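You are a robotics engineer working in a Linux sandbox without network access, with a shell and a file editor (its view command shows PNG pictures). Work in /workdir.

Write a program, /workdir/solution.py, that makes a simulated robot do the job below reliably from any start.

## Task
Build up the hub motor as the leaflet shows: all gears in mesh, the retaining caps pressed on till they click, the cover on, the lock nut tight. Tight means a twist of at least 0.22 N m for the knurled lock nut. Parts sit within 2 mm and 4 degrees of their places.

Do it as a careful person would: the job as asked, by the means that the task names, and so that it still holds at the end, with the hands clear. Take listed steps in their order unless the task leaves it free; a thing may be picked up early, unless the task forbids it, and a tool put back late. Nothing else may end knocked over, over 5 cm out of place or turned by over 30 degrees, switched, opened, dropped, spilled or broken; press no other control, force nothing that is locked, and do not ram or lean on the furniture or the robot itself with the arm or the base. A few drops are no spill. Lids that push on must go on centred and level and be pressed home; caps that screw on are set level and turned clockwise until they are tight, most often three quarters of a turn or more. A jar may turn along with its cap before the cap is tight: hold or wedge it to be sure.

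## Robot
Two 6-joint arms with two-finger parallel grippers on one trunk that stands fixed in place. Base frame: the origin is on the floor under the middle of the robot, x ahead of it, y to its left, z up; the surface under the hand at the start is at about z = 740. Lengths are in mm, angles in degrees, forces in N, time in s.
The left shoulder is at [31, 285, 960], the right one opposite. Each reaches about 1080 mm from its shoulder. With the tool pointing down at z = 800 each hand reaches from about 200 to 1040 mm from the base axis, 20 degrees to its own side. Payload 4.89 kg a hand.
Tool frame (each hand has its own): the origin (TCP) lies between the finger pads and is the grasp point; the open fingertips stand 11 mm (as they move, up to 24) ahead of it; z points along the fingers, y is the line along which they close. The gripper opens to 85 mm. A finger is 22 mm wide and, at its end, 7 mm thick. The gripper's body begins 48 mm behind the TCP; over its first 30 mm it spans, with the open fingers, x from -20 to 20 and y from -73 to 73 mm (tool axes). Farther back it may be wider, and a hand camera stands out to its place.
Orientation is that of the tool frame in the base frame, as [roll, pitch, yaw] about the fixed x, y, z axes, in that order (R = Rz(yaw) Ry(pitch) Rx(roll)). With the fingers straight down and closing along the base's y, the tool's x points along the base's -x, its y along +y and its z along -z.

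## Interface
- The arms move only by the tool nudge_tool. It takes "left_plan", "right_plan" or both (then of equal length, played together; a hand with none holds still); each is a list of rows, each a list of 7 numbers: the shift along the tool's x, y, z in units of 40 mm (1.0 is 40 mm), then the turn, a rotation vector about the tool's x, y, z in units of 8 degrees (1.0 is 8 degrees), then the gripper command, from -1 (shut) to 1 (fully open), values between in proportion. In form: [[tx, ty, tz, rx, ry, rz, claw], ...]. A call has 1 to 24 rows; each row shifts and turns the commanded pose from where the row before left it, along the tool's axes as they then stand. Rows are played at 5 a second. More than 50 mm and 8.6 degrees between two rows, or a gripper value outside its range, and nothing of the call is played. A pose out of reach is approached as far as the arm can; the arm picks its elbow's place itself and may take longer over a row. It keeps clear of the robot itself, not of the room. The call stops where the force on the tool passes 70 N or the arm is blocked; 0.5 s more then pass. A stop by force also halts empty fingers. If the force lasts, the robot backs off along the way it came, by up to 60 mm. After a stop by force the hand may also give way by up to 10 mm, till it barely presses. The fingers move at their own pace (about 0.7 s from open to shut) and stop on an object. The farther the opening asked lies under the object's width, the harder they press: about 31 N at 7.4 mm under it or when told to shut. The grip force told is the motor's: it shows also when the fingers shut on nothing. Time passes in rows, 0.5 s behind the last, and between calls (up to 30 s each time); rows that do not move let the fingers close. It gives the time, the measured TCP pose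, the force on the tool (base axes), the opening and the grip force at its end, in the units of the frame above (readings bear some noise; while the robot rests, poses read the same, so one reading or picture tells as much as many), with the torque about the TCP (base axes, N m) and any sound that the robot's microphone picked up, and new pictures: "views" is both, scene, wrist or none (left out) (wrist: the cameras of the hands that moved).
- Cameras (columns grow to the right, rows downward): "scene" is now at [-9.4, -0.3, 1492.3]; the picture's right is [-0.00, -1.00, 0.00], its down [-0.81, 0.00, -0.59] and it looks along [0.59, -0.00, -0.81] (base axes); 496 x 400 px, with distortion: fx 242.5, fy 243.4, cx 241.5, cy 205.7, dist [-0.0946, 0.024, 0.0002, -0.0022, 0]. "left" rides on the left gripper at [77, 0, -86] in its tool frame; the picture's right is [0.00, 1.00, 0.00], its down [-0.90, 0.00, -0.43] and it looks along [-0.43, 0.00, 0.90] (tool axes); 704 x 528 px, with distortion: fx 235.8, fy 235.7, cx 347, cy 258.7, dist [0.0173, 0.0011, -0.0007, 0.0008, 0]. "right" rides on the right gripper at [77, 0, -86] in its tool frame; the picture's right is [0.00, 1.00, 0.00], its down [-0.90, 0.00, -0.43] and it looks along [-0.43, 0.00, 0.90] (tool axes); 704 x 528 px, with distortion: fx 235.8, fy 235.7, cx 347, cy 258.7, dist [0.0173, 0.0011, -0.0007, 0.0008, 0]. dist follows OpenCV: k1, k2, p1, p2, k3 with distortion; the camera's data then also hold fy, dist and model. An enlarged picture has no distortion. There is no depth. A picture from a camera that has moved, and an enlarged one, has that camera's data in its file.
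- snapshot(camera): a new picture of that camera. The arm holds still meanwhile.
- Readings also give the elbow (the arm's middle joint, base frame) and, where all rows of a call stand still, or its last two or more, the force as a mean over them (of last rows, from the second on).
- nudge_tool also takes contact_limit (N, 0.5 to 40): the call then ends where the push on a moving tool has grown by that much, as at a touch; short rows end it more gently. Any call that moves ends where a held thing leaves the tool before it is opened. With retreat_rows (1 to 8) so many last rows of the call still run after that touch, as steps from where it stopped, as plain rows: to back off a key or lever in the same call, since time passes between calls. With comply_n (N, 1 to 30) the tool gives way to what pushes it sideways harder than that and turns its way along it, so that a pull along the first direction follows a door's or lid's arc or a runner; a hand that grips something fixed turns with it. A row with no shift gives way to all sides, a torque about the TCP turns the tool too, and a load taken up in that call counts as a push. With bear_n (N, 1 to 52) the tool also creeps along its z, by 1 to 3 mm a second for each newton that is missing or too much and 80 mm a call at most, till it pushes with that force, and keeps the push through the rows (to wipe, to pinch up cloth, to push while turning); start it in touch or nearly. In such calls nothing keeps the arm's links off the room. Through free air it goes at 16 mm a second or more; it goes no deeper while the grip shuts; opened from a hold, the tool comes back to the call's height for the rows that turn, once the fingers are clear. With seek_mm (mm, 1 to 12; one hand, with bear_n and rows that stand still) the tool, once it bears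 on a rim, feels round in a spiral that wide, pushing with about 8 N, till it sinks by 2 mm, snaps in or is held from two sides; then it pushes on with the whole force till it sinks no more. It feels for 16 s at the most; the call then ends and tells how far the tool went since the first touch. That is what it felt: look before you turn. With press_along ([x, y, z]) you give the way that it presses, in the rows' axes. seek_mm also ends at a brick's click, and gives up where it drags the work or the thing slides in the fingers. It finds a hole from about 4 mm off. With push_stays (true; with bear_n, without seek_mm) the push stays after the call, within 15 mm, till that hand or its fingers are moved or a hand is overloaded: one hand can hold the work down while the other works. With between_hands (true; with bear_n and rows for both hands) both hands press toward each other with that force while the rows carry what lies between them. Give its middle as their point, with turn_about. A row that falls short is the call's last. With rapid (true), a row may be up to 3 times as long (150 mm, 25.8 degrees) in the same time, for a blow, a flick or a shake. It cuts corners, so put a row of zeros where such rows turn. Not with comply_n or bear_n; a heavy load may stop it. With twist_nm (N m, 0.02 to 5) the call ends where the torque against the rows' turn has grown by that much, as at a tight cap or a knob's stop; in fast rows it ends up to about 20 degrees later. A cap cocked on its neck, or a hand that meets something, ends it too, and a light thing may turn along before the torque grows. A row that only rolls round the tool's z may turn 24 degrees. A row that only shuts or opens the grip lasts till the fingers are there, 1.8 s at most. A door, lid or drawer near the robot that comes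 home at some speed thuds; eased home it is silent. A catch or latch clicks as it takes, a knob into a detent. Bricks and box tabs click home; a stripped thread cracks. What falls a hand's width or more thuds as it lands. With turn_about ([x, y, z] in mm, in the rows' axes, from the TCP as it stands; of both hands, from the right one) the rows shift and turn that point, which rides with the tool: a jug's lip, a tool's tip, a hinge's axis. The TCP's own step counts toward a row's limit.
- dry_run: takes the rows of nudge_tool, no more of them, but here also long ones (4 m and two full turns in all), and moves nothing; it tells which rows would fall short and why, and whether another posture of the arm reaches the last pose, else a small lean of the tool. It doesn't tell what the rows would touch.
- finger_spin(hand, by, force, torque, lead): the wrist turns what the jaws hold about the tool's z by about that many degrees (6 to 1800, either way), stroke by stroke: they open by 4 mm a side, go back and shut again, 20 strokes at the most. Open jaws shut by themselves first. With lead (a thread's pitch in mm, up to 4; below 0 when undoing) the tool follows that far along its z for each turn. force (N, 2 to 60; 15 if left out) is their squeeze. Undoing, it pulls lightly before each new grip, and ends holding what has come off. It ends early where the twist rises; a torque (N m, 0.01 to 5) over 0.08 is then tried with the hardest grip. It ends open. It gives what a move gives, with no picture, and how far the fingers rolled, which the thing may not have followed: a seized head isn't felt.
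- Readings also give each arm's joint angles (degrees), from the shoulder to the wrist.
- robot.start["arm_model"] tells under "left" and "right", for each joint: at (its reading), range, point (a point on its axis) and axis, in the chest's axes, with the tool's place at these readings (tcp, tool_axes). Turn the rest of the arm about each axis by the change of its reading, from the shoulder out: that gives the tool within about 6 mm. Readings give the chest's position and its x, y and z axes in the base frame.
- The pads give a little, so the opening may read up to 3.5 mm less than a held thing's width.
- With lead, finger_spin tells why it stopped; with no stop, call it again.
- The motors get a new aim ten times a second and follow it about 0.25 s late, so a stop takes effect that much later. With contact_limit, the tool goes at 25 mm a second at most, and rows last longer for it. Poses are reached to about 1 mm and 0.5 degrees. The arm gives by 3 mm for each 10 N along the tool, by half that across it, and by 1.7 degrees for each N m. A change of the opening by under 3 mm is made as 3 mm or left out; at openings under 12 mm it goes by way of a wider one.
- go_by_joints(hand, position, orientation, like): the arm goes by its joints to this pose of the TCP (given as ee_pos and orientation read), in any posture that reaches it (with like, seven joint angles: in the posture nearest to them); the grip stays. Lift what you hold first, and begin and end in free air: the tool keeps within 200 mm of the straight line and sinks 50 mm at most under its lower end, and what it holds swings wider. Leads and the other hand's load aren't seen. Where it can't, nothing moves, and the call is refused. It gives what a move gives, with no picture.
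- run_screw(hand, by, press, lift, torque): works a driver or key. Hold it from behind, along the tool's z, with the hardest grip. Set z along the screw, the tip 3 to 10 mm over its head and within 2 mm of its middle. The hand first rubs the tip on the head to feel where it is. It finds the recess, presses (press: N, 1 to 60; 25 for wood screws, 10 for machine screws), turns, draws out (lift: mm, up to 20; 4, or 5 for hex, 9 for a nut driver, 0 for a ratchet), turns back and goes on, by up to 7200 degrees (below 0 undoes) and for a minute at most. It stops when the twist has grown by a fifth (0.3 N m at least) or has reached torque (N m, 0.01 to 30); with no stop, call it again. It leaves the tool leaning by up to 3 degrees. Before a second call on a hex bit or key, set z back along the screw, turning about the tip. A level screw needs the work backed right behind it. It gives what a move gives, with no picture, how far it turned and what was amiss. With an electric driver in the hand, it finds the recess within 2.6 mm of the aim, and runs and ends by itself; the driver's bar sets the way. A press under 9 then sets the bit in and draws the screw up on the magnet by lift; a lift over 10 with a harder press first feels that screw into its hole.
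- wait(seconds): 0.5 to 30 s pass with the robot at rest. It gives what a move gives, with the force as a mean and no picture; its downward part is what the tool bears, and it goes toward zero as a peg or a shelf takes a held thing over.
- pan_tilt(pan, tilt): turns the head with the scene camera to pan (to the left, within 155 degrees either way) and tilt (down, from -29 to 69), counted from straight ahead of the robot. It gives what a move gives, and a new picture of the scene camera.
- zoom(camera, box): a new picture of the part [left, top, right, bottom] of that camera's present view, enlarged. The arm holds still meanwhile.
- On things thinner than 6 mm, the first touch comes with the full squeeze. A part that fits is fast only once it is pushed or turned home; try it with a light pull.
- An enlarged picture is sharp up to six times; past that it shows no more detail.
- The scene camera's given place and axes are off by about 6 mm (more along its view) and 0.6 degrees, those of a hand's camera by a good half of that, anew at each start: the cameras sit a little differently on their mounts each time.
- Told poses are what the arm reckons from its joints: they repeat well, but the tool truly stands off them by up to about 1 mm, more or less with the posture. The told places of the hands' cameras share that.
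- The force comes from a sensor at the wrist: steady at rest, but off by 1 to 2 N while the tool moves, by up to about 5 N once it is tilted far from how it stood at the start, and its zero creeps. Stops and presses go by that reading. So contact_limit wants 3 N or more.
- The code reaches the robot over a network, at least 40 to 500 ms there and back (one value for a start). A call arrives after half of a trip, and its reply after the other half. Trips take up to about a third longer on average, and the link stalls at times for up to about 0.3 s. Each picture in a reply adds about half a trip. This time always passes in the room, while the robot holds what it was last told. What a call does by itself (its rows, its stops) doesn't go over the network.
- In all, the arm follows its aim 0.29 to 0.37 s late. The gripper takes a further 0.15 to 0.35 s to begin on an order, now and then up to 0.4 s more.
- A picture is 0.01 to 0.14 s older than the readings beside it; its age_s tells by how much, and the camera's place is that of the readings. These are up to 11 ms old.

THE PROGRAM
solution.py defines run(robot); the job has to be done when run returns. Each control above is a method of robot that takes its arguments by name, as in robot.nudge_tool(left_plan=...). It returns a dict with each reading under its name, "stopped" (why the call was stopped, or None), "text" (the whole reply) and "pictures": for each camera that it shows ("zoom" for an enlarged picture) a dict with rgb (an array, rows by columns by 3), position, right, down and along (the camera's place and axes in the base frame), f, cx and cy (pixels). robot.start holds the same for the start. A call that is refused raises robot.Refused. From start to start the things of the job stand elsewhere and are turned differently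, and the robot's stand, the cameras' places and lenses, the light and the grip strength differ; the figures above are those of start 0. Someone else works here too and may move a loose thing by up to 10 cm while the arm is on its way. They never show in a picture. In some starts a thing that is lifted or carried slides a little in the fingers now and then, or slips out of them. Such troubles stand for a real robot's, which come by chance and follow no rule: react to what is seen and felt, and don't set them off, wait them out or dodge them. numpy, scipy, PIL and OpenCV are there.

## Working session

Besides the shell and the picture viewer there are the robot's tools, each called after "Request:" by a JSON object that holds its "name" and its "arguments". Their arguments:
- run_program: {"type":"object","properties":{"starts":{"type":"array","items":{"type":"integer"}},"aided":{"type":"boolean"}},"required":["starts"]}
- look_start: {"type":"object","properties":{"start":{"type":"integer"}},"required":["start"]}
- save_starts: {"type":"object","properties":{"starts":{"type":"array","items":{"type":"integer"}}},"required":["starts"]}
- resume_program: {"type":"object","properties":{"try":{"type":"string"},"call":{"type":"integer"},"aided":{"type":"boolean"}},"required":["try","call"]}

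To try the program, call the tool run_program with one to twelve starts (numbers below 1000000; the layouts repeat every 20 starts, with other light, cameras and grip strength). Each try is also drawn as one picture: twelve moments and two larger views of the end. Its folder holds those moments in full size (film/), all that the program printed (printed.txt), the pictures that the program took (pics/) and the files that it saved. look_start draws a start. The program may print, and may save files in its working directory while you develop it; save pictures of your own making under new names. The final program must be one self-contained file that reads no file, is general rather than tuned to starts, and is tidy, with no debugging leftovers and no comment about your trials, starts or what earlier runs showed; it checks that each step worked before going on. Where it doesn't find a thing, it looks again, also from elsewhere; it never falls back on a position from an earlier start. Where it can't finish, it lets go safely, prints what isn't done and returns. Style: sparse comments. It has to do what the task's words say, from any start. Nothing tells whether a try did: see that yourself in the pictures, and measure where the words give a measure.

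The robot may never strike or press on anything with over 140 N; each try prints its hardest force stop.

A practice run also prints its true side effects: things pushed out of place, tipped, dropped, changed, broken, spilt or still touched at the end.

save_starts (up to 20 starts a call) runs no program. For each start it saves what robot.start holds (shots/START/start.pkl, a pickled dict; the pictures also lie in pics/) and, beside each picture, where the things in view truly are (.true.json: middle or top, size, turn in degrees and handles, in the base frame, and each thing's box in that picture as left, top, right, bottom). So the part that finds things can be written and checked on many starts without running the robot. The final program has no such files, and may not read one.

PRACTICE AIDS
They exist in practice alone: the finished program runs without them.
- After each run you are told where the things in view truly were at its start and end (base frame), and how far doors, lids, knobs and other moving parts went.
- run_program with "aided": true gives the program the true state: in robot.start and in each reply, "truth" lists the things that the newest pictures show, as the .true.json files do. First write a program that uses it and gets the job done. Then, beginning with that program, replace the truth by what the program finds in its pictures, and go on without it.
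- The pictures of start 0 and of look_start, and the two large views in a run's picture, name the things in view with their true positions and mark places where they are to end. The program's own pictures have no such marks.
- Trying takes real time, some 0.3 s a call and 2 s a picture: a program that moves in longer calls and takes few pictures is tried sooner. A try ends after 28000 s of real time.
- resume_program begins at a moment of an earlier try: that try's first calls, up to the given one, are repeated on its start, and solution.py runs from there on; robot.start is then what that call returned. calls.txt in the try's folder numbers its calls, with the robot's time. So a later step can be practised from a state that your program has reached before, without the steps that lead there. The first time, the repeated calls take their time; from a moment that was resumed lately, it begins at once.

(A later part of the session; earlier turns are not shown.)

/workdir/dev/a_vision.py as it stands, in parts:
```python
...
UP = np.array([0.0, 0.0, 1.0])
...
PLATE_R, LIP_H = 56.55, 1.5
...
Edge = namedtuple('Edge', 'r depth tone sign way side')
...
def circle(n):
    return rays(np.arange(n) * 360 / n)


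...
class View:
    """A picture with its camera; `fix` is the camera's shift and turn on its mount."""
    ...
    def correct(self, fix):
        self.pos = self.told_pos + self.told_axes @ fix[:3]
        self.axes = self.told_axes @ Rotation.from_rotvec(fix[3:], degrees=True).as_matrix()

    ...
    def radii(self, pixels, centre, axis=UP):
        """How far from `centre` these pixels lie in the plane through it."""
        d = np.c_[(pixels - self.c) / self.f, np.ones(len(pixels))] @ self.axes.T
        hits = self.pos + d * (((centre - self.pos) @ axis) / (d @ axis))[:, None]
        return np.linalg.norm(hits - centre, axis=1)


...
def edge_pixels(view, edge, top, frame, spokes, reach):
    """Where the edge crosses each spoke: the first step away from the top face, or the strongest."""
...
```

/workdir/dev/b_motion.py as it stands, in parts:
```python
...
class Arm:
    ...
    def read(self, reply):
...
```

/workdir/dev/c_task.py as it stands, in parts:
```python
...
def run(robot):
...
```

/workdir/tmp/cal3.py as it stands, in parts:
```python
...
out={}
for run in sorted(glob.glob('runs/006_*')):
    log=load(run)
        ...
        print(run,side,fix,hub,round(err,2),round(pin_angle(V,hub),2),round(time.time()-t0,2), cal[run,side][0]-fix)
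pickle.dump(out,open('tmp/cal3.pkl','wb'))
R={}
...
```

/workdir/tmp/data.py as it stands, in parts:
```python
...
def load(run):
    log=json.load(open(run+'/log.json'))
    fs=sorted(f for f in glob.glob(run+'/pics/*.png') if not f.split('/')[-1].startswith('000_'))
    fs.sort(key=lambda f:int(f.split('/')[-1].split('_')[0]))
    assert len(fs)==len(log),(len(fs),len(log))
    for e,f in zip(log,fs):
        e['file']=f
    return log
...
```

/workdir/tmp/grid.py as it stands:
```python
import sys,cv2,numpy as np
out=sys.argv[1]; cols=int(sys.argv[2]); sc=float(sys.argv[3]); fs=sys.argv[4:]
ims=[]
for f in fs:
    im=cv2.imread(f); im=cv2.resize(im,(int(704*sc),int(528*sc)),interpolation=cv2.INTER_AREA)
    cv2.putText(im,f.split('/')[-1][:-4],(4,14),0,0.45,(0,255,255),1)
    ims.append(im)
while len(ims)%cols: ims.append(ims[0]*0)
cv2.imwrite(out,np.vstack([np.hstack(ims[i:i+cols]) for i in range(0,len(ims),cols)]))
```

View /workdir/runs/008_start0/film.png

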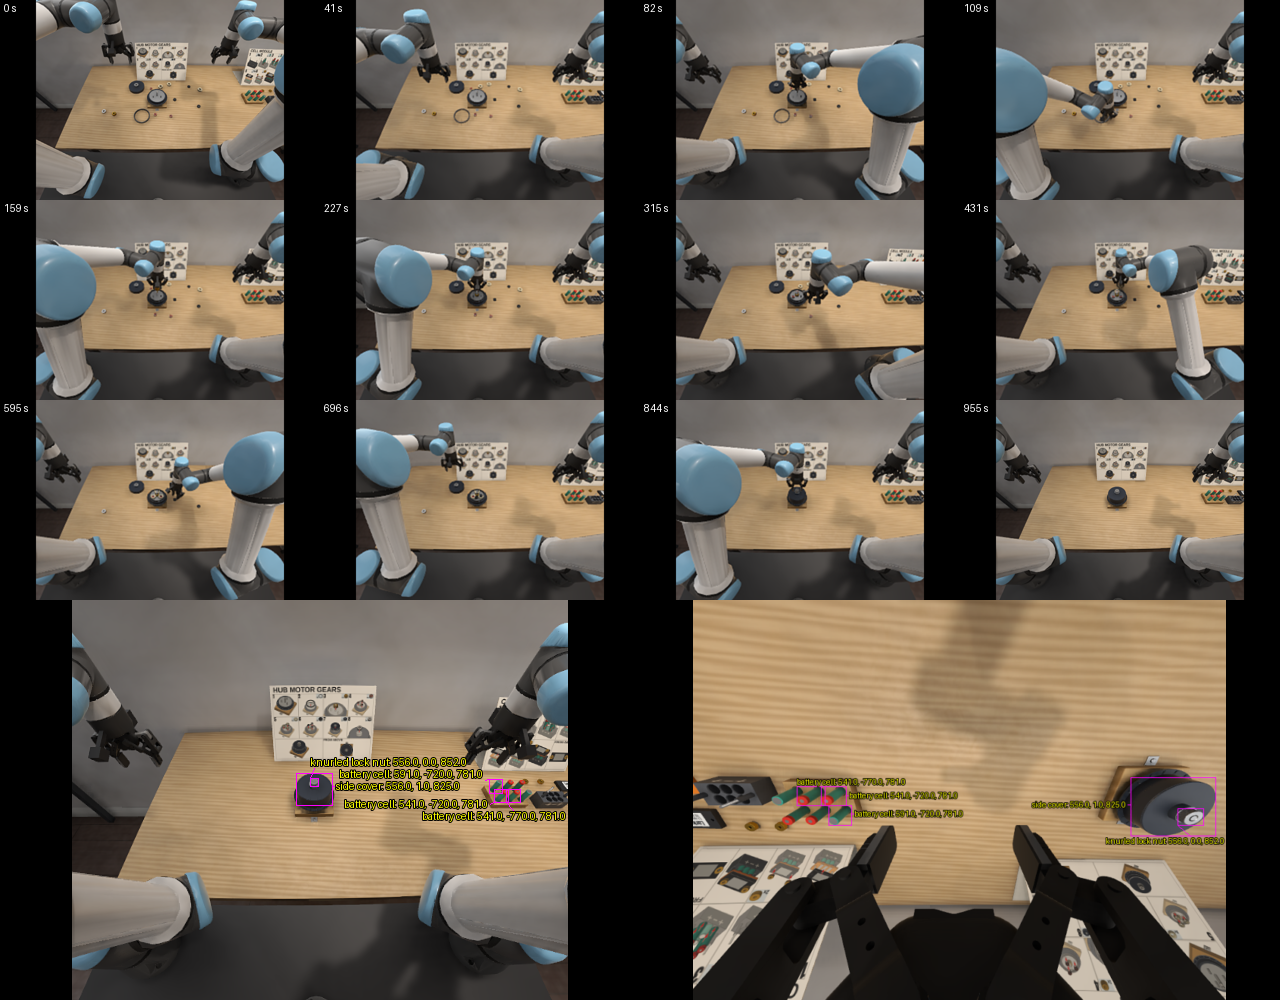

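```bash
cd /workdir; grep -v -E '^(right_|left_|chest|head|left joints|right joints)' runs/008_start0/texts.txt | grep -v -E '^#[0-9]+ (nudge_tool|zoom) time_s' | sort | uniq -c | sort -rn | cut -c1-400 | head -30; echo; awk '/^#502 /,/^#505 /' runs/008_start0/texts.txt | cut -c1-400
```

```text
      4 stopped in row 4 (right hand): the force on the tool changed by as much as was asked; the commanded pose now lies on the row's line, as far along as the tool got
      4 stopped in row 12 (right hand): the force on the tool changed by as much as was asked; the commanded pose now lies on the row's line, as far along as the tool got
      3 stopped in row 8 (left hand): the force on the tool changed by as much as was asked; the commanded pose now lies on the row's line, as far along as the tool got
      2 stopped in row 6 (right hand): the force on the tool changed by as much as was asked; the commanded pose now lies on the row's line, as far along as the tool got
      2 stopped in row 5 (right hand): the force on the tool changed by as much as was asked; the commanded pose now lies on the row's line, as far along as the tool got
      2 stopped in row 13 (left hand): the force on the tool changed by as much as was asked; the commanded pose now lies on the row's line, as far along as the tool got
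      2 stopped in row 12 (left hand): the force on the tool changed by as much as was asked; the commanded pose now lies on the row's line, as far along as the tool got
      2 heard: snap
      1 strokes: 7
      1 strokes: 6
      1 strokes: 4
      1 stopped: the twist at the wrist rose to the torque asked for
      1 stopped in row 8 (right hand): the force on the tool changed by as much as was asked; the commanded pose now lies on the row's line, as far along as the tool got
      1 stopped in row 7 (right hand): the force on the tool changed by as much as was asked; the commanded pose now lies on the row's line, as far along as the tool got
      1 stopped in row 7 (left hand): the force on the tool changed by as much as was asked; the commanded pose now lies on the row's line, as far along as the tool got
      1 stopped in row 6 (left hand): the force on the tool changed by as much as was asked; the commanded pose now lies on the row's line, as far along as the tool got
      1 stopped in row 5 (left hand): the force on the tool changed by as much as was asked; the commanded pose now lies on the row's line, as far along as the tool got
      1 stopped in row 2 (right hand): the force on the tool changed by as much as was asked; the commanded pose now lies on the row's line, as far along as the tool got
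      1 stopped in row 14 (right hand): the force on the tool changed by as much as was asked; the commanded pose now lies on the row's line, as far along as the tool got
      1 stopped in row 13 (right hand): the force on the tool changed by as much as was asked; the commanded pose now lies on the row's line, as far along as the tool got
      1 stopped in row 11 (left hand): the force on the tool changed by as much as was asked; the commanded pose now lies on the row's line, as far along as the tool got
      1 stopped in row 10 (right hand): the force on the tool changed by as much as was asked; the commanded pose now lies on the row's line, as far along as the tool got
      1 fingers rolled: 900.0
      1 fingers rolled: 221.0
      1 fingers rolled: 1080.0
      1 #99 zoom 4.62 times; it has an f, cx and cy of its own
      1 #96 zoom 4.66 times; it has an f, cx and cy of its own
      1 #88 zoom 5.77 times; it has an f, cx and cy of its own
      1 #84 zoom 2.01 times; it has an f, cx and cy of its own
      1 #80 zoom 2.95 times; it has an f, cx and cy of its own

#502 finger_spin time_s: 844.4
left_ee_pos: [556.8, 0.2, 876.4]
left_orientation: [-179.8, 2.4, -0.6]
left_ft_force: [-0.3, 0.0, -0.6]
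left_mean force: [-0.07, 0.16, -0.75]
left_wrist_torque: [0.01, -0.04, -0.01]
left_opening: 44.7
left_grasp_force: 0.1
left_joint angles: [28.0, 29.9, 0.0, 91.8, 119.5, 89.1, -152.6]
left_elbow: [243.9, 313.9, 1328.1]
right_ee_pos: [450.3, -449.9, 1059.5]
right_orientation: [179.9, 0.0, -179.7]
right_ft_force: [-0.3, -0.6, 0.4]
right_mean force: [-0.13, -0.8, 0.38]
right_wrist_torque: [0.09, -0.02, -0.02]
right_opening: 85.3
right_grasp_force: 0.1
right_joint angles: [-24.4, -16.2, 0.0, 115.9, 99.7, 90.0, -24.7]
right_elbow: [-45.0, -365.0, 1368.2]
chest position: [0.1, 0.0, 960.0]
chest axes: [[1.0, 0.0, 0.0], [0.0, 1.0, 0.0], [0.0, 0.0, 1.0]]
head pan, tilt: [-0.2, 53.9]
fingers rolled: 1080.0
strokes: 7
#503 finger_spin time_s: 906.6
left_ee_pos: [556.5, -0.4, 874.6]
left_orientation: [-179.0, 2.4, -0.2]
left_ft_force: [-0.5, 0.2, -0.6]
left_mean force: [-0.24, 0.05, -1.16]
left_wrist_torque: [0.0, -0.07, -0.02]
left_opening: 44.7
left_grasp_force: 0.1
left_joint angles: [28.3, 30.2, 0.0, 91.5, 119.1, 89.8, -151.9]
left_elbow: [245.0, 312.8, 1326.9]
right_ee_pos: [450.3, -449.9, 1059.5]
right_orientation: [179.9, 0.0, -179.7]
right_ft_force: [-0.2, -0.4, 0.5]
right_mean force: [-0.22, -0.6, 0.38]
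right_wrist_torque: [0.04, -0.01, -0.03]
right_opening: 85.3
right_grasp_force: 0.0
right_joint angles: [-24.4, -16.2, 0.0, 115.9, 99.7, 90.0, -24.7]
right_elbow: [-45.0, -365.0, 1368.2]
chest position: [0.1, 0.0, 960.0]
chest axes: [[1.0, 0.0, 0.0], [0.0, 1.0, 0.0], [0.0, 0.0, 1.0]]
head pan, tilt: [-0.2, 53.9]
fingers rolled: 900.0
strokes: 6
#504 finger_spin time_s: 942.4
left_ee_pos: [556.2, 0.3, 873.8]
left_orientation: [-178.6, -2.4, 126.5]
left_ft_force: [-0.5, 0.0, -0.5]
left_mean force: [-0.33, -0.11, -0.64]
left_wrist_torque: [0.02, -0.1, 0.0]
left_opening: 44.7
left_grasp_force: 0.1
left_joint angles: [28.2, 30.3, 0.0, 91.4, 119.0, 89.8, -25.3]
left_elbow: [246.0, 312.2, 1327.0]
right_ee_pos: [450.3, -449.9, 1059.5]
right_orientation: [179.9, 0.0, -179.7]
right_ft_force: [-0.4, -0.2, 0.5]
right_mean force: [-0.25, -0.37, 0.52]
right_wrist_torque: [0.0, -0.03, -0.02]
right_opening: 85.3
right_grasp_force: 0.0
right_joint angles: [-24.4, -16.2, 0.0, 115.9, 99.7, 90.0, -24.7]
right_elbow: [-45.0, -365.0, 1368.2]
chest position: [0.1, 0.0, 960.0]
chest axes: [[1.0, 0.0, 0.0], [0.0, 1.0, 0.0], [0.0, 0.0, 1.0]]
head pan, tilt: [-0.2, 53.9]
fingers rolled: 221.0
strokes: 4
stopped: the twist at the wrist rose to the torque asked for
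#505 nudge_tool time_s: 944.0
```

```bash
cd /workdir; P=runs/008_start0/pics; ls $P | grep png | tr '\n' ' '; python3 tmp/grid.py tmp/a.png 4 0.55 $P/351_zoom.png $P/354_zoom.png $P/358_zoom.png $P/371_zoom.png $P/386_zoom.png $P/389_zoom.png $P/393_zoom.png $P/406_zoom.png $P/421_zoom.png $P/424_zoom.png $P/428_zoom.png $P/441_zoom.png $P/458_zoom.png $P/461_zoom.png $P/465_zoom.png $P/478_zoom.png
```

```text
000_left.png 000_right.png 000_scene.png 005_zoom.png 007_zoom.png 009_zoom.png 012_zoom.png 014_zoom.png 018_zoom.png 021_zoom.png 030_zoom.png 032_zoom.png 038_zoom.png 040_zoom.png 042_zoom.png 045_zoom.png 047_zoom.png 051_zoom.png 054_zoom.png 063_zoom.png 065_zoom.png 070_zoom.png 075_zoom.png 085_zoom.png 088_zoom.png 093_zoom.png 099_zoom.png 104_zoom.png 108_zoom.png 118_zoom.png 121_zoom.png 127_zoom.png 142_zoom.png 147_zoom.png 151_zoom.png 160_zoom.png 163_zoom.png 168_zoom.png 182_zoom.png 187_zoom.png 191_zoom.png 200_zoom.png 203_zoom.png 208_zoom.png 222_zoom.png 226_zoom.png 231_zoom.png 239_zoom.png 243_zoom.png 247_zoom.png 261_zoom.png 264_zoom.png 269_zoom.png 277_zoom.png 280_zoom.png 287_zoom.png 301_zoom.png 304_zoom.png 308_zoom.png 317_zoom.png 320_zoom.png 326_zoom.png 340_zoom.png 343_zoom.png 348_zoom.png 356_zoom.png 359_zoom.png 366_zoom.png 379_zoom.png 383_zoom.png 387_zoom.png 395_zoom.png 398_zoom.png 402_zoom.png 416_zoom.png 419_zoom.png 423_zoom.png 432_zoom.png 435_zoom.png 439_zoom.png 453_zoom.png 456_zoom.png 460_zoom.png 468_zoom.png 472_zoom.png 476_zoom.png 489_zoom.png 495_zoom.png 499_zoom.png 507_zoom.png 510_zoom.png 514_zoom.png 528_zoom.png 532_zoom.png 536_zoom.png 544_zoom.png 547_zoom.png 552_zoom.png 561_zoom.png [ WARN:0@0.006] global loadsave.cpp:275 findDecoder imread_('runs/008_start0/pics/351_zoom.png'):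 can't open/read file: check file path/integrity
Traceback (most recent call last):
  File "/workdir/tmp/grid.py", line 5, in <module>
    im=cv2.imread(f); im=cv2.resize(im,(int(704*sc),int(528*sc)),interpolation=cv2.INTER_AREA)
                         ~~~~~~~~~~^^^^^^^^^^^^^^^^^^^^^^^^^^^^^^^^^^^^^^^^^^^^^^^^^^^^^^^^^^^
cv2.error: OpenCV(4.12.0) /io/opencv/modules/imgproc/src/resize.cpp:4208: error: (-215:Assertion failed) !ssize.empty() in function 'resize'
```

View /workdir/tmp/a.png

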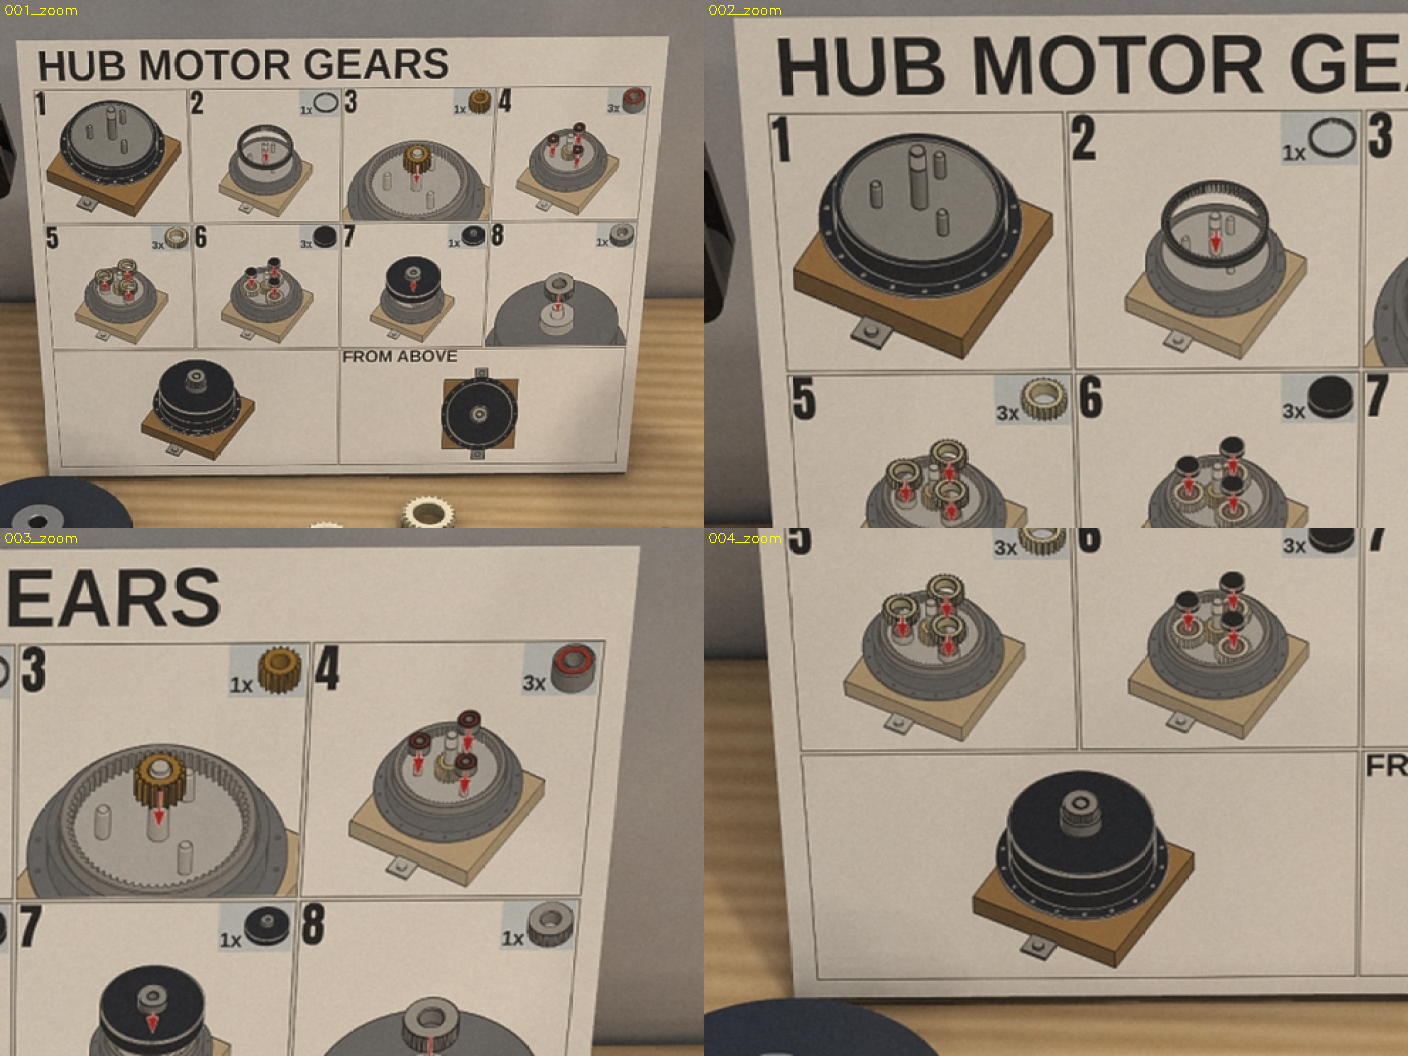

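```bash
cd /workdir; cat > tmp/show.py <<'E'
import sys,re,glob,cv2,numpy as np
def zooms(run):
    n=[int(m) for m in re.findall(r'^#(\d+) zoom',open(run+'/texts.txt').read(),re.M)]
    fs=sorted(glob.glob(run+'/pics/*_zoom.png'),key=lambda f:int(f.split('/')[-1].split('_')[0]))
    return dict(zip(n,fs))
if __name__=='__main__':
    cols=int(sys.argv[1]); sc=float(sys.argv[2]); ims=[]
    for a in sys.argv[3:]:
        if not a.replace('-','').isdigit(): run='runs/'+a; Z=zooms(run); continue
        ks=[k for k in Z if int(a.split('-')[0])<=k<=int(a.split('-')[-1])] or [max(k for k in Z if k<=int(a.split('-')[0]))]
        for k in ks:
            im=cv2.resize(cv2.imread(Z[k]),(int(704*sc),int(528*sc)),interpolation=cv2.INTER_AREA)
            cv2.putText(im,f'{run[5:]} #{k}',(4,14),0,0.45,(0,255,255),1); ims.append(im)
    while len(ims)%cols: ims.append(ims[0]*0)
    cv2.imwrite('tmp/a.png',np.vstack([np.hstack(ims[i:i+cols]) for i in range(0,len(ims),cols)]))
E
python3 tmp/show.py 4 0.55 008_start0 351-371 386-406 421-441 458-478
```

```text
(no output)
```

View /workdir/tmp/a.png

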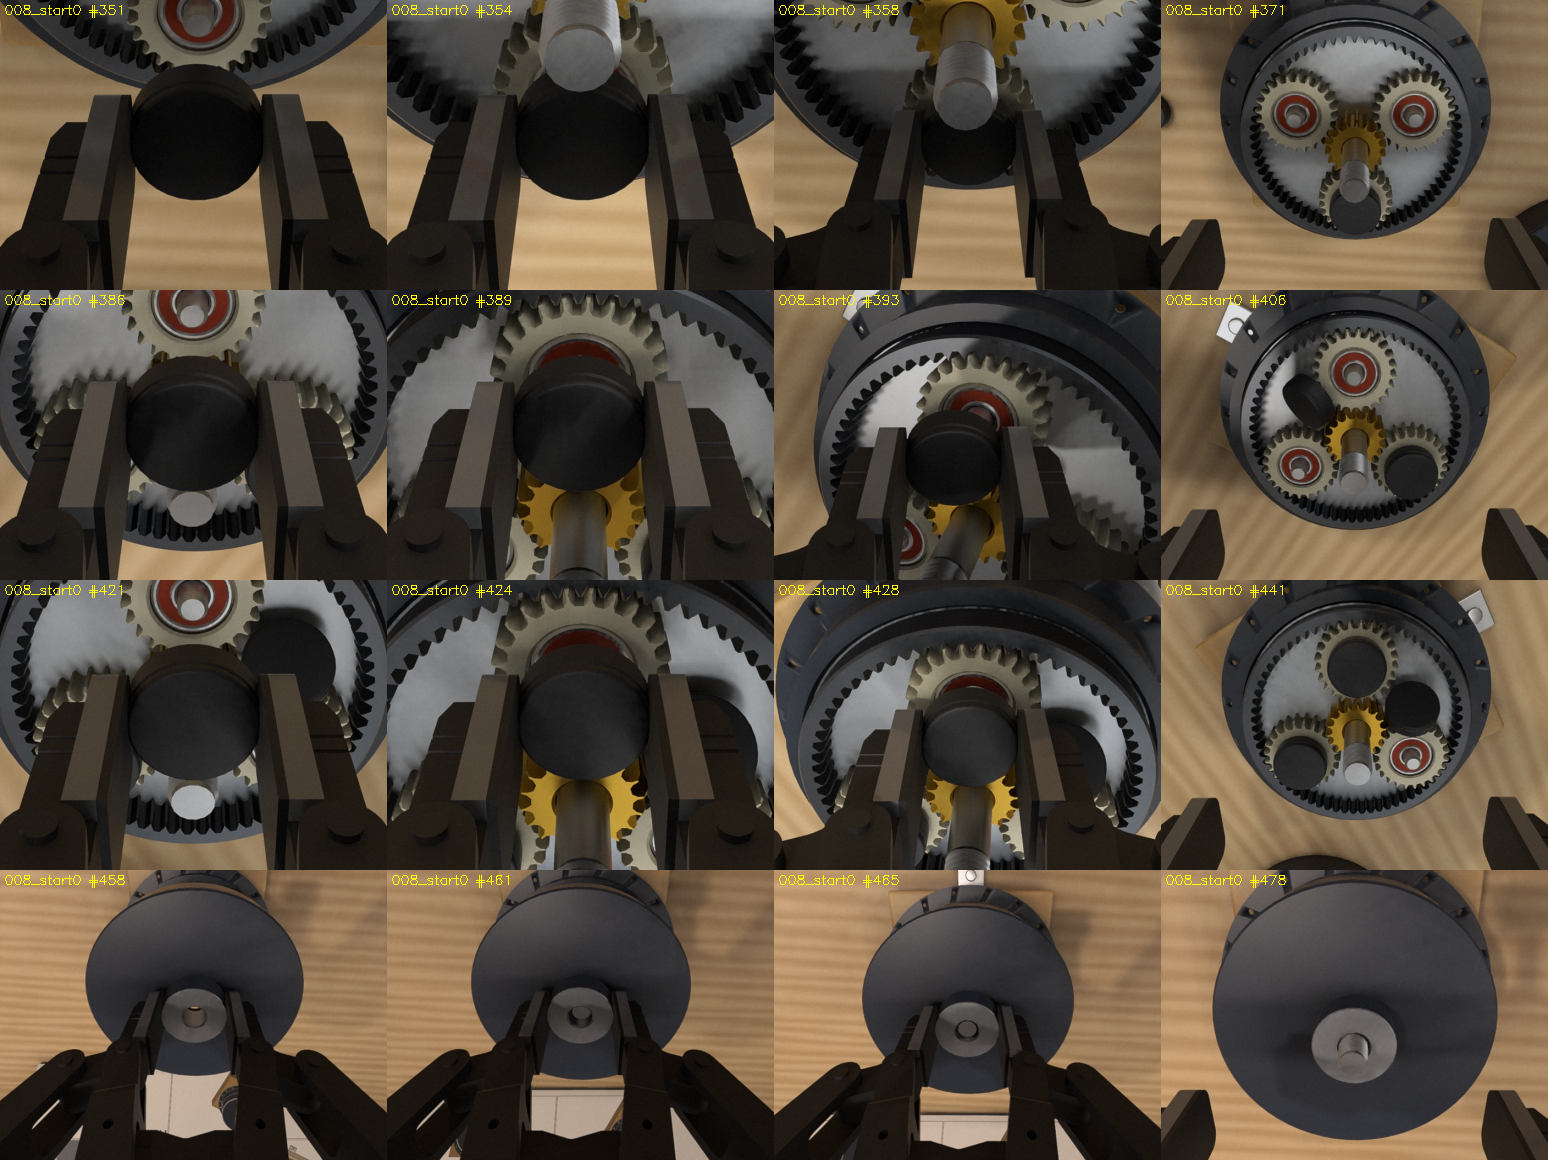

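```bash
cd /workdir; grep -v -E 'survey|^(right_|left_|chest|head|left joints|right joints)' runs/008_start1/log.txt | sed 's/stopped in row \([0-9]*\).*\(\[[^[]*\[[^[]*\)$/\1 \2/' | cut -c1-200 | sed -n '1,400p' | grep -v -E ' (stop|ring \[)' ; grep -E '^(fingers|strokes|stopped:)' runs/008_start1/texts.txt
```

```text
#0 t0 hub [654.00 -51.00 803.00] 0.80
#22 t39 cal left [2.22 0.70 -0.41 0.17 0.09 -0.09] [655.66 -49.70 802.90] 0.08 0.00
#48 t88 cal right [-0.15 -1.41 1.06 -0.06 -0.33 0.11] [656.09 -50.84 803.00] 0.08 0.00
#60 t108 hover ring gear 0 [0.54 -0.24 0.38] 0.60
#63 t114 grip ring gear 8.70 [0.11 -0.41 -0.26] [0.20 0.50 0.20]
#68 t120 hold ring gear 8.70 d [0.82 -1.01 0.71] axis [0.74 0.42] sup 0.50 phase 0.81 [0.40 0.00 -1.80]
#71 t124 hold ring gear 8.70 d [0.16 -0.02 0.46] axis [0.75 0.09] sup 0.43 phase 0.08 [0.50 0.50 -1.40]
#72 t126 over [-0.23 0.36 5.19] [0.50 0.30 -1.50]
#74 t129 down [-0.66 0.11 -0.53] [0.50 -0.80 0.00]
#80 t137 inspect ring gear [0.00 0.24 -1.50] [-0.72 -0.40] 0.08 0.74
#88 t148 hover sun gear 0 [0.50 0.13 -0.00] 1.00
#91 t154 grip sun gear 29.10 [-0.60 -0.28 0.18] [0.20 0.40 0.50]
#96 t160 hold sun gear 29.10 d [-0.20 -0.59 -0.43] axis [-0.45 0.04] sup 0.97 phase -0.15 [0.50 0.50 -0.50]
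#99 t164 hold sun gear 29.10 d [0.17 -0.16 -0.06] axis [-0.42 0.04] sup 0.99 phase 0.05 [0.00 0.00 0.10]
#100 t166 over [0.05 0.03 59.28] [0.00 0.10 -0.40]
#103 t176 down [-0.03 -0.47 6.89] [0.60 0.10 0.00]
#110 t188 press -0.80 -0.90 [-2.40 2.00 12.90] 
#112 t191 again -0.80
#117 t198 inspect sun gear [0.16 -0.19 -1.55] [-0.52 -0.74] 1.63 0.65
#126 t213 hover ball bearing 0 [0.17 -0.37 -0.00] 1.00
#129 t219 grip ball bearing 22.10 [-0.12 -0.83 -0.17] [0.10 -0.50 0.50]
#134 t226 hold ball bearing 22.10 d [-1.22 -1.54 1.66] axis [1.38 0.14] sup 0.98 phase 0 [-0.90 0.00 -0.30]
#137 t229 hold ball bearing 22.10 d [-0.49 -0.00 0.09] axis [1.53 0.04] sup 0.98 phase 0 [1.10 -0.30 -0.20]
#138 t231 over [0.11 -0.46 23.65] [1.30 -0.30 0.00]
#140 t235 down [1.27 0.14 9.05] [3.00 -0.20 1.10]
#147 t248 press -0.82 -0.82 [-3.10 -1.70 12.30] 
#149 t251 again -0.92
#154 t258 inspect ball bearing [-0.21 0.05 -1.01] [-5.06 -0.37] 0.00 0.48
#161 t267 hover ball bearing 0 [-0.19 -0.04 -0.00] 1.00
#164 t273 grip ball bearing 22.10 [-0.31 0.19 -0.17] [-0.20 0.10 0.60]
#169 t280 hold ball bearing 22.10 d [-1.81 0.17 1.43] axis [1.36 0.12] sup 0.97 phase 0 [1.00 0.10 -0.90]
#172 t283 hold ball bearing 22.10 d [0.23 -0.34 -0.04] axis [1.25 0.32] sup 0.99 phase 0 [-0.30 1.10 1.10]
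#173 t285 over [-0.21 0.29 24.32] [-0.30 0.90 0.90]
#175 t290 down [0.22 -0.76 8.82] [1.80 -3.10 0.90]
#182 t302 press -0.82 -0.92 [-4.00 -1.80 12.60] 
#184 t305 again -0.82
#189 t311 inspect ball bearing [0.01 -0.14 -0.92] [0.47 0.40] 0.00 0.87
#196 t322 hover ball bearing 0 [0.81 0.48 -0.00] 1.00
#199 t327 grip ball bearing 22.10 [0.49 0.12 0.63] [0.00 0.10 0.40]
#204 t334 hold ball bearing 22.10 d [-0.08 -0.07 1.69] axis [1.09 0.50] sup 0.95 phase 0 [0.30 -0.20 0.60]
#207 t338 hold ball bearing 22.10 d [-0.03 0.11 -0.28] axis [1.05 0.38] sup 0.97 phase 0 [-0.20 -0.40 -0.10]
#208 t339 over [0.24 0.03 24.19] [-0.10 -0.60 -0.10]
#210 t344 down [0.32 0.71 9.69] [-2.20 3.80 0.20]
#217 t356 press -0.82 -0.92 [-3.70 -1.10 12.70] 
#219 t359 again -0.72
#224 t365 inspect ball bearing [0.26 -0.07 -1.64] [-1.32 0.19] 0.00 0.98
#231 t376 hover planet gear 0 [-0.54 0.57 -0.00] 0.89
#234 t381 grip planet gear 38.40 [0.34 0.18 0.70] [0.50 -0.50 0.00]
#239 t387 hold planet gear 38.40 d [3.06 0.40 -2.36] axis [-2.93 3.21] sup 0.33 phase 2.67 [0.00 -0.60 -0.10]
#239 t387 mesh -2.31 -2.85
#242 t391 hold planet gear 38.40 d [2.31 -0.06 -4.52] axis [-9.27 0.68] sup 0.39 phase 1.29 [-0.30 0.90 0.00]
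#243 t393 over [-0.81 0.59 23.30] [-3.70 1.40 -0.10]
#244 t396 half [0.22 0.39 18.18] [-0.10 0.00 0.40]
#247 t400 down [0.39 0.32 17.89] [0.40 0.70 0.90]
#254 t411 press 11.97 11.67 [-0.20 -0.60 11.70] 
#256 t414 again 12.37
#261 t421 inspect planet gear [-0.31 0.15 -0.81] [-0.86 0.10] -7.04 0.71
#270 t437 hover planet gear 0 [0.37 -0.13 0.00] 0.99
#273 t443 grip planet gear 38.40 [0.03 -0.07 1.00] [0.30 0.60 0.50]
#278 t450 hold planet gear 38.40 d [0.09 -0.48 -0.09] axis [0.21 -0.15] sup 0.86 phase -0.15 [0.90 0.40 0.00]
#278 t450 mesh -59.32 -59.08
#281 t453 hold planet gear 38.40 d [0.38 0.09 0.06] axis [0.15 -0.06] sup 0.87 phase -0.26 [0.30 0.60 0.00]
#282 t455 over [-0.32 -0.53 24.12] [0.50 0.50 -0.20]
#283 t459 half [-0.32 -0.33 14.52] [0.80 0.80 0.00]
#286 t464 down [-0.32 -0.33 5.62] [0.50 0.50 0.40]
#293 t476 press -1.03 -1.13 [-0.80 2.50 14.90] 
#295 t480 again -0.83
#300 t486 inspect planet gear [0.39 -0.52 -1.18] [0.18 0.18] -6.74 0.98
#309 t501 hover planet gear 0 [-0.09 0.77 -0.00] 0.92
#312 t506 grip planet gear 38.40 [-0.16 -0.62 1.10] [-0.60 0.30 -0.10]
#317 t513 hold planet gear 38.40 d [0.36 -0.95 -0.12] axis [-0.28 0.19] sup 0.87 phase -0.08 [-0.20 -0.60 -0.70]
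#317 t513 mesh 60.28 61.15
#320 t516 hold planet gear 38.40 d [0.42 -0.03 0.33] axis [-0.30 0.27] sup 0.93 phase -0.22 [0.00 0.80 1.50]
#321 t518 over [0.27 -0.49 23.59] [0.20 -0.20 0.60]
#322 t522 half [0.37 -0.69 13.59] [0.50 0.00 0.60]
#325 t527 down [0.55 -0.19 5.99] [-0.50 -0.10 -0.10]
#332 t539 press -0.73 -0.83 [-0.30 -1.50 10.60] 
#334 t542 again -0.63
#339 t548 inspect planet gear [0.62 0.27 -1.19] [0.08 0.19] 6.99 1.00
#347 t559 hover retaining cap 0 [2.09 0.84 -0.00] 0.99
#350 t565 grip retaining cap 25.50 [0.01 -0.09 0.51] [-0.30 -0.20 0.70]
#355 t572 hold retaining cap 25.50 d [-0.51 -0.52 0.52] axis [0.30 0.01] sup 0.95 phase 0 [-0.40 -0.30 0.40]
#358 t575 hold retaining cap 25.50 d [0.34 -0.12 0.17] axis [1.45 0.21] sup 0.78 phase 0 [-0.60 -0.20 0.80]
#359 t577 over [-0.23 0.40 9.90] [0.20 -1.00 0.60]
#361 t581 down [0.10 0.46 -0.29] [2.00 -2.50 1.70]
#368 t593 SOUND {'heard': 'snap'}
#368 t593 press 0.50 -1.30 [-8.50 -4.30 34.50]  28.79]
heard: snap
#370 t596 again -0.90
#375 t602 inspect retaining cap [0.90 0.06 -2.59] [-4.16 0.52] 0.00 0.64
#382 t613 hover retaining cap 0 [2.37 1.05 -0.00] 0.97
#385 t619 grip retaining cap 26.00 [-0.87 -0.50 -0.59] [-0.50 -0.60 0.90]
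#390 t628 hold retaining cap 26.00 d [0.21 -0.70 0.06] axis [4.46 1.22] sup 0.69 phase 0 [-0.40 -0.40 -0.20]
#393 t632 hold retaining cap 26.00 d [2.93 -0.27 -1.61] axis [12.28 -1.35] sup 0.59 phase 0 [-0.80 0.20 0.50]
#394 t634 over [-0.28 -0.17 9.31] [-0.40 -0.40 -0.20]
#396 t638 down [-0.36 0.43 5.23] [0.00 2.90 0.90]
#403 t650 SOUND {'heard': 'snap'}
#403 t650 press 0.30 -1.20 [-9.20 -4.30 36.60] 
heard: snap
#405 t653 again -0.70
#410 t659 inspect retaining cap [0.16 -0.42 -2.06] [-1.11 1.19] 0.00 0.99
#417 t670 hover retaining cap -30 [1.99 0.27 -0.00] 0.94
#420 t676 grip retaining cap 26.00 [-0.19 0.13 -0.49] [-0.90 -0.10 1.10]
#425 t684 hold retaining cap 26.00 d [0.37 -0.34 0.77] axis [0.54 -0.48] sup 0.87 phase 0 [0.10 0.40 0.00]
#428 t687 hold retaining cap 26.00 d [5.33 0.40 -3.05] axis [1.77 18.24] sup 0.44 phase 0 [-0.70 -0.60 0.20]
#429 t689 over [-0.46 0.46 10.19] [-1.30 -0.30 1.20]
#431 t692 down [-0.36 0.26 9.79] [-1.60 -0.80 1.90]
#438 t704 press 7.20 4.60 [-1.70 -2.70 36.30] , -2.33, 28.83]
#440 t706 again 6.00
#445 t712 inspect retaining cap [1.17 3.72 1.48] [-9.34 -0.67] 0.00 0.26
#454 t730 hover side cover 0 [0.49 -0.27 0.00] 0.77
#457 t735 grip side cover 34.70 [0.21 0.02 -0.37] [0.20 0.10 0.60]
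#462 t742 hold side cover 34.70 d [-0.84 -0.13 1.00] axis [1.66 -0.36] sup 0.71 phase 0 [0.40 0.40 -1.90]
#465 t745 hold side cover 34.70 d [0.13 0.09 0.15] axis [3.10 -0.36] sup 0.63 phase 0 [3.50 -0.70 -0.90]
#466 t747 over [0.90 -0.09 16.94] [3.40 0.10 -1.70]
#468 t752 down [0.28 -0.09 -0.16] [0.60 0.30 -1.80]
#475 t764 press 0.39 0.29 [-1.90 1.60 12.30] 
#477 t767 again 0.29
#482 t773 inspect side cover [-0.50 0.07 0.24] [-0.22 -0.01] 0.00 0.68
#490 t784 hover lock nut 0 [0.31 0.13 -0.00] 0.88
#493 t790 grip lock nut 29.70 [-0.56 0.17 0.60] [0.10 0.30 0.80]
#498 t797 hold lock nut 29.70 d [-0.22 0.12 0.28] axis [-0.14 -0.44] sup 0.94 phase 0 [0.20 0.50 -0.30]
#501 t800 hold lock nut 29.70 d [0.16 -0.02 -0.11] axis [-0.24 -0.45] sup 0.92 phase 0 [0.20 0.40 0.20]
#502 t802 over [-0.03 -0.18 16.42] [0.40 0.40 0.40]
#504 t806 down [0.27 0.02 8.02] [0.20 0.60 0.30]
#506 t872 spin [-0.51 -0.06 3.72] time_s: 872.4
#507 t936 spin [-0.13 -0.02 0.52] time_s: 935.5
#508 t972 spin [0.16 -0.01 0.02] time_s: 971.5
#512 t978 inspect lock nut [0.75 -0.25 -0.59] [0.01 0.12] 0.00 0.79
fingers rolled: 1080.0
strokes: 7
fingers rolled: 900.0
strokes: 6
fingers rolled: 187.0
strokes: 4
stopped: the twist at the wrist rose to the torque asked for
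```

```bash
cd /workdir; cat > tmp/cal4.py <<'E'
import sys; sys.path[:0]=['dev','tmp']
import a_vision as A
from a_vision import *; from data import *
import pickle,time
np.set_printoptions(suppress=True,linewidth=200,precision=2)
cal=pickle.load(open('tmp/cal3.pkl','rb'))
G=[]
for run in sorted(glob.glob('runs/006_*')):
    log=load(run)
    for side in ('left','right'):
        fix,hub=cal[run,side]
        V=[View(pic(e),fix) for e in log if e['tag']=='hub' and e['side']==side]
        edge=Edge(PLATE_R,0,'lum',-1,0,0)
        U=[edge_pixels(v,edge,hub,np.eye(3),circle(120),2) for v in V]
        def mis(x):
            c=np.r_[x[6:8],hub[2]-1]; e=[]
            for v,p in zip(V,U):
                v.correct(x[:6]); e.append(np.maximum(v.radii(p,c)-x[8],v.radii(p,c+x[10]*UP)-x[9]))
            return np.concatenate(e)
        x=least_squares(mis,np.r_[fix,hub[:2],56.5,56.6,1.5],loss='soft_l1',f_scale=.1).x
        print(run,side,x,np.median(abs(mis(x))).round(3)); G.append(x)
print(np.mean(G,0),np.median(G,0))
E
python3 tmp/cal4.py; python3 tmp/show.py 3 0.74 008_start0 14 80 117 225 336 508
```

```text
runs/006_start0 left [  4.78   0.37   0.37   0.16  -0.17  -0.03 555.71   0.04  56.82  56.77   1.63] 0.054
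runs/006_start0 right [  1.12  -0.92  -7.92   0.1   -0.01   0.34 557.01   0.19  56.67  56.64   0.61] 0.07
runs/006_start1 left [  2.83   0.21   0.61   0.14  -0.04  -0.21 655.72 -49.75  56.53  56.73   2.13] 0.059
runs/006_start1 right [  0.25  -1.73   0.93  -0.1   -0.44   0.2  656.14 -50.91  57.11  56.6    0.96] 0.098
runs/006_start16 left [ -2.03   0.45  -1.06   0.11   0.32  -0.1  555.8  -51.19  56.6   56.65   1.57] 0.112
runs/006_start16 right [  2.73  -2.24  -2.3   -0.06  -0.04   0.4  556.39 -49.45  56.76  56.81   1.38] 0.058
runs/006_start2 left [  0.27   0.36   0.89   0.19   0.35   0.14 556.27  -0.41  56.81  56.72   1.61] 0.09
runs/006_start2 right [ -3.67  -2.23   6.48  -0.56  -0.07   0.04 555.55  -0.27  56.86  57.     2.29] 0.101
runs/006_start5 left [  1.22   3.14   0.16  -0.04   0.1   -0.11 655.86 -48.83  56.58  56.57   0.95] 0.058
runs/006_start5 right [  1.55   1.85   8.11  -0.17  -0.17   0.33 654.72 -48.61  56.77  56.76   0.99] 0.074
runs/006_start9 left [ -1.49   0.16  -2.01  -0.14   0.12  -0.24 555.29  49.68  56.67  56.69   1.42] 0.054
runs/006_start9 right [ -3.64  -2.64  -3.03  -0.19  -0.13  -0.2  556.19  49.01  56.68  56.68   0.64] 0.065
[  0.32  -0.27   0.1   -0.05  -0.02   0.05 589.22 -16.71  56.74  56.72   1.35] [  0.69   0.19   0.26  -0.05  -0.04   0.   556.33 -24.51  56.72  56.71   1.4 ]
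```

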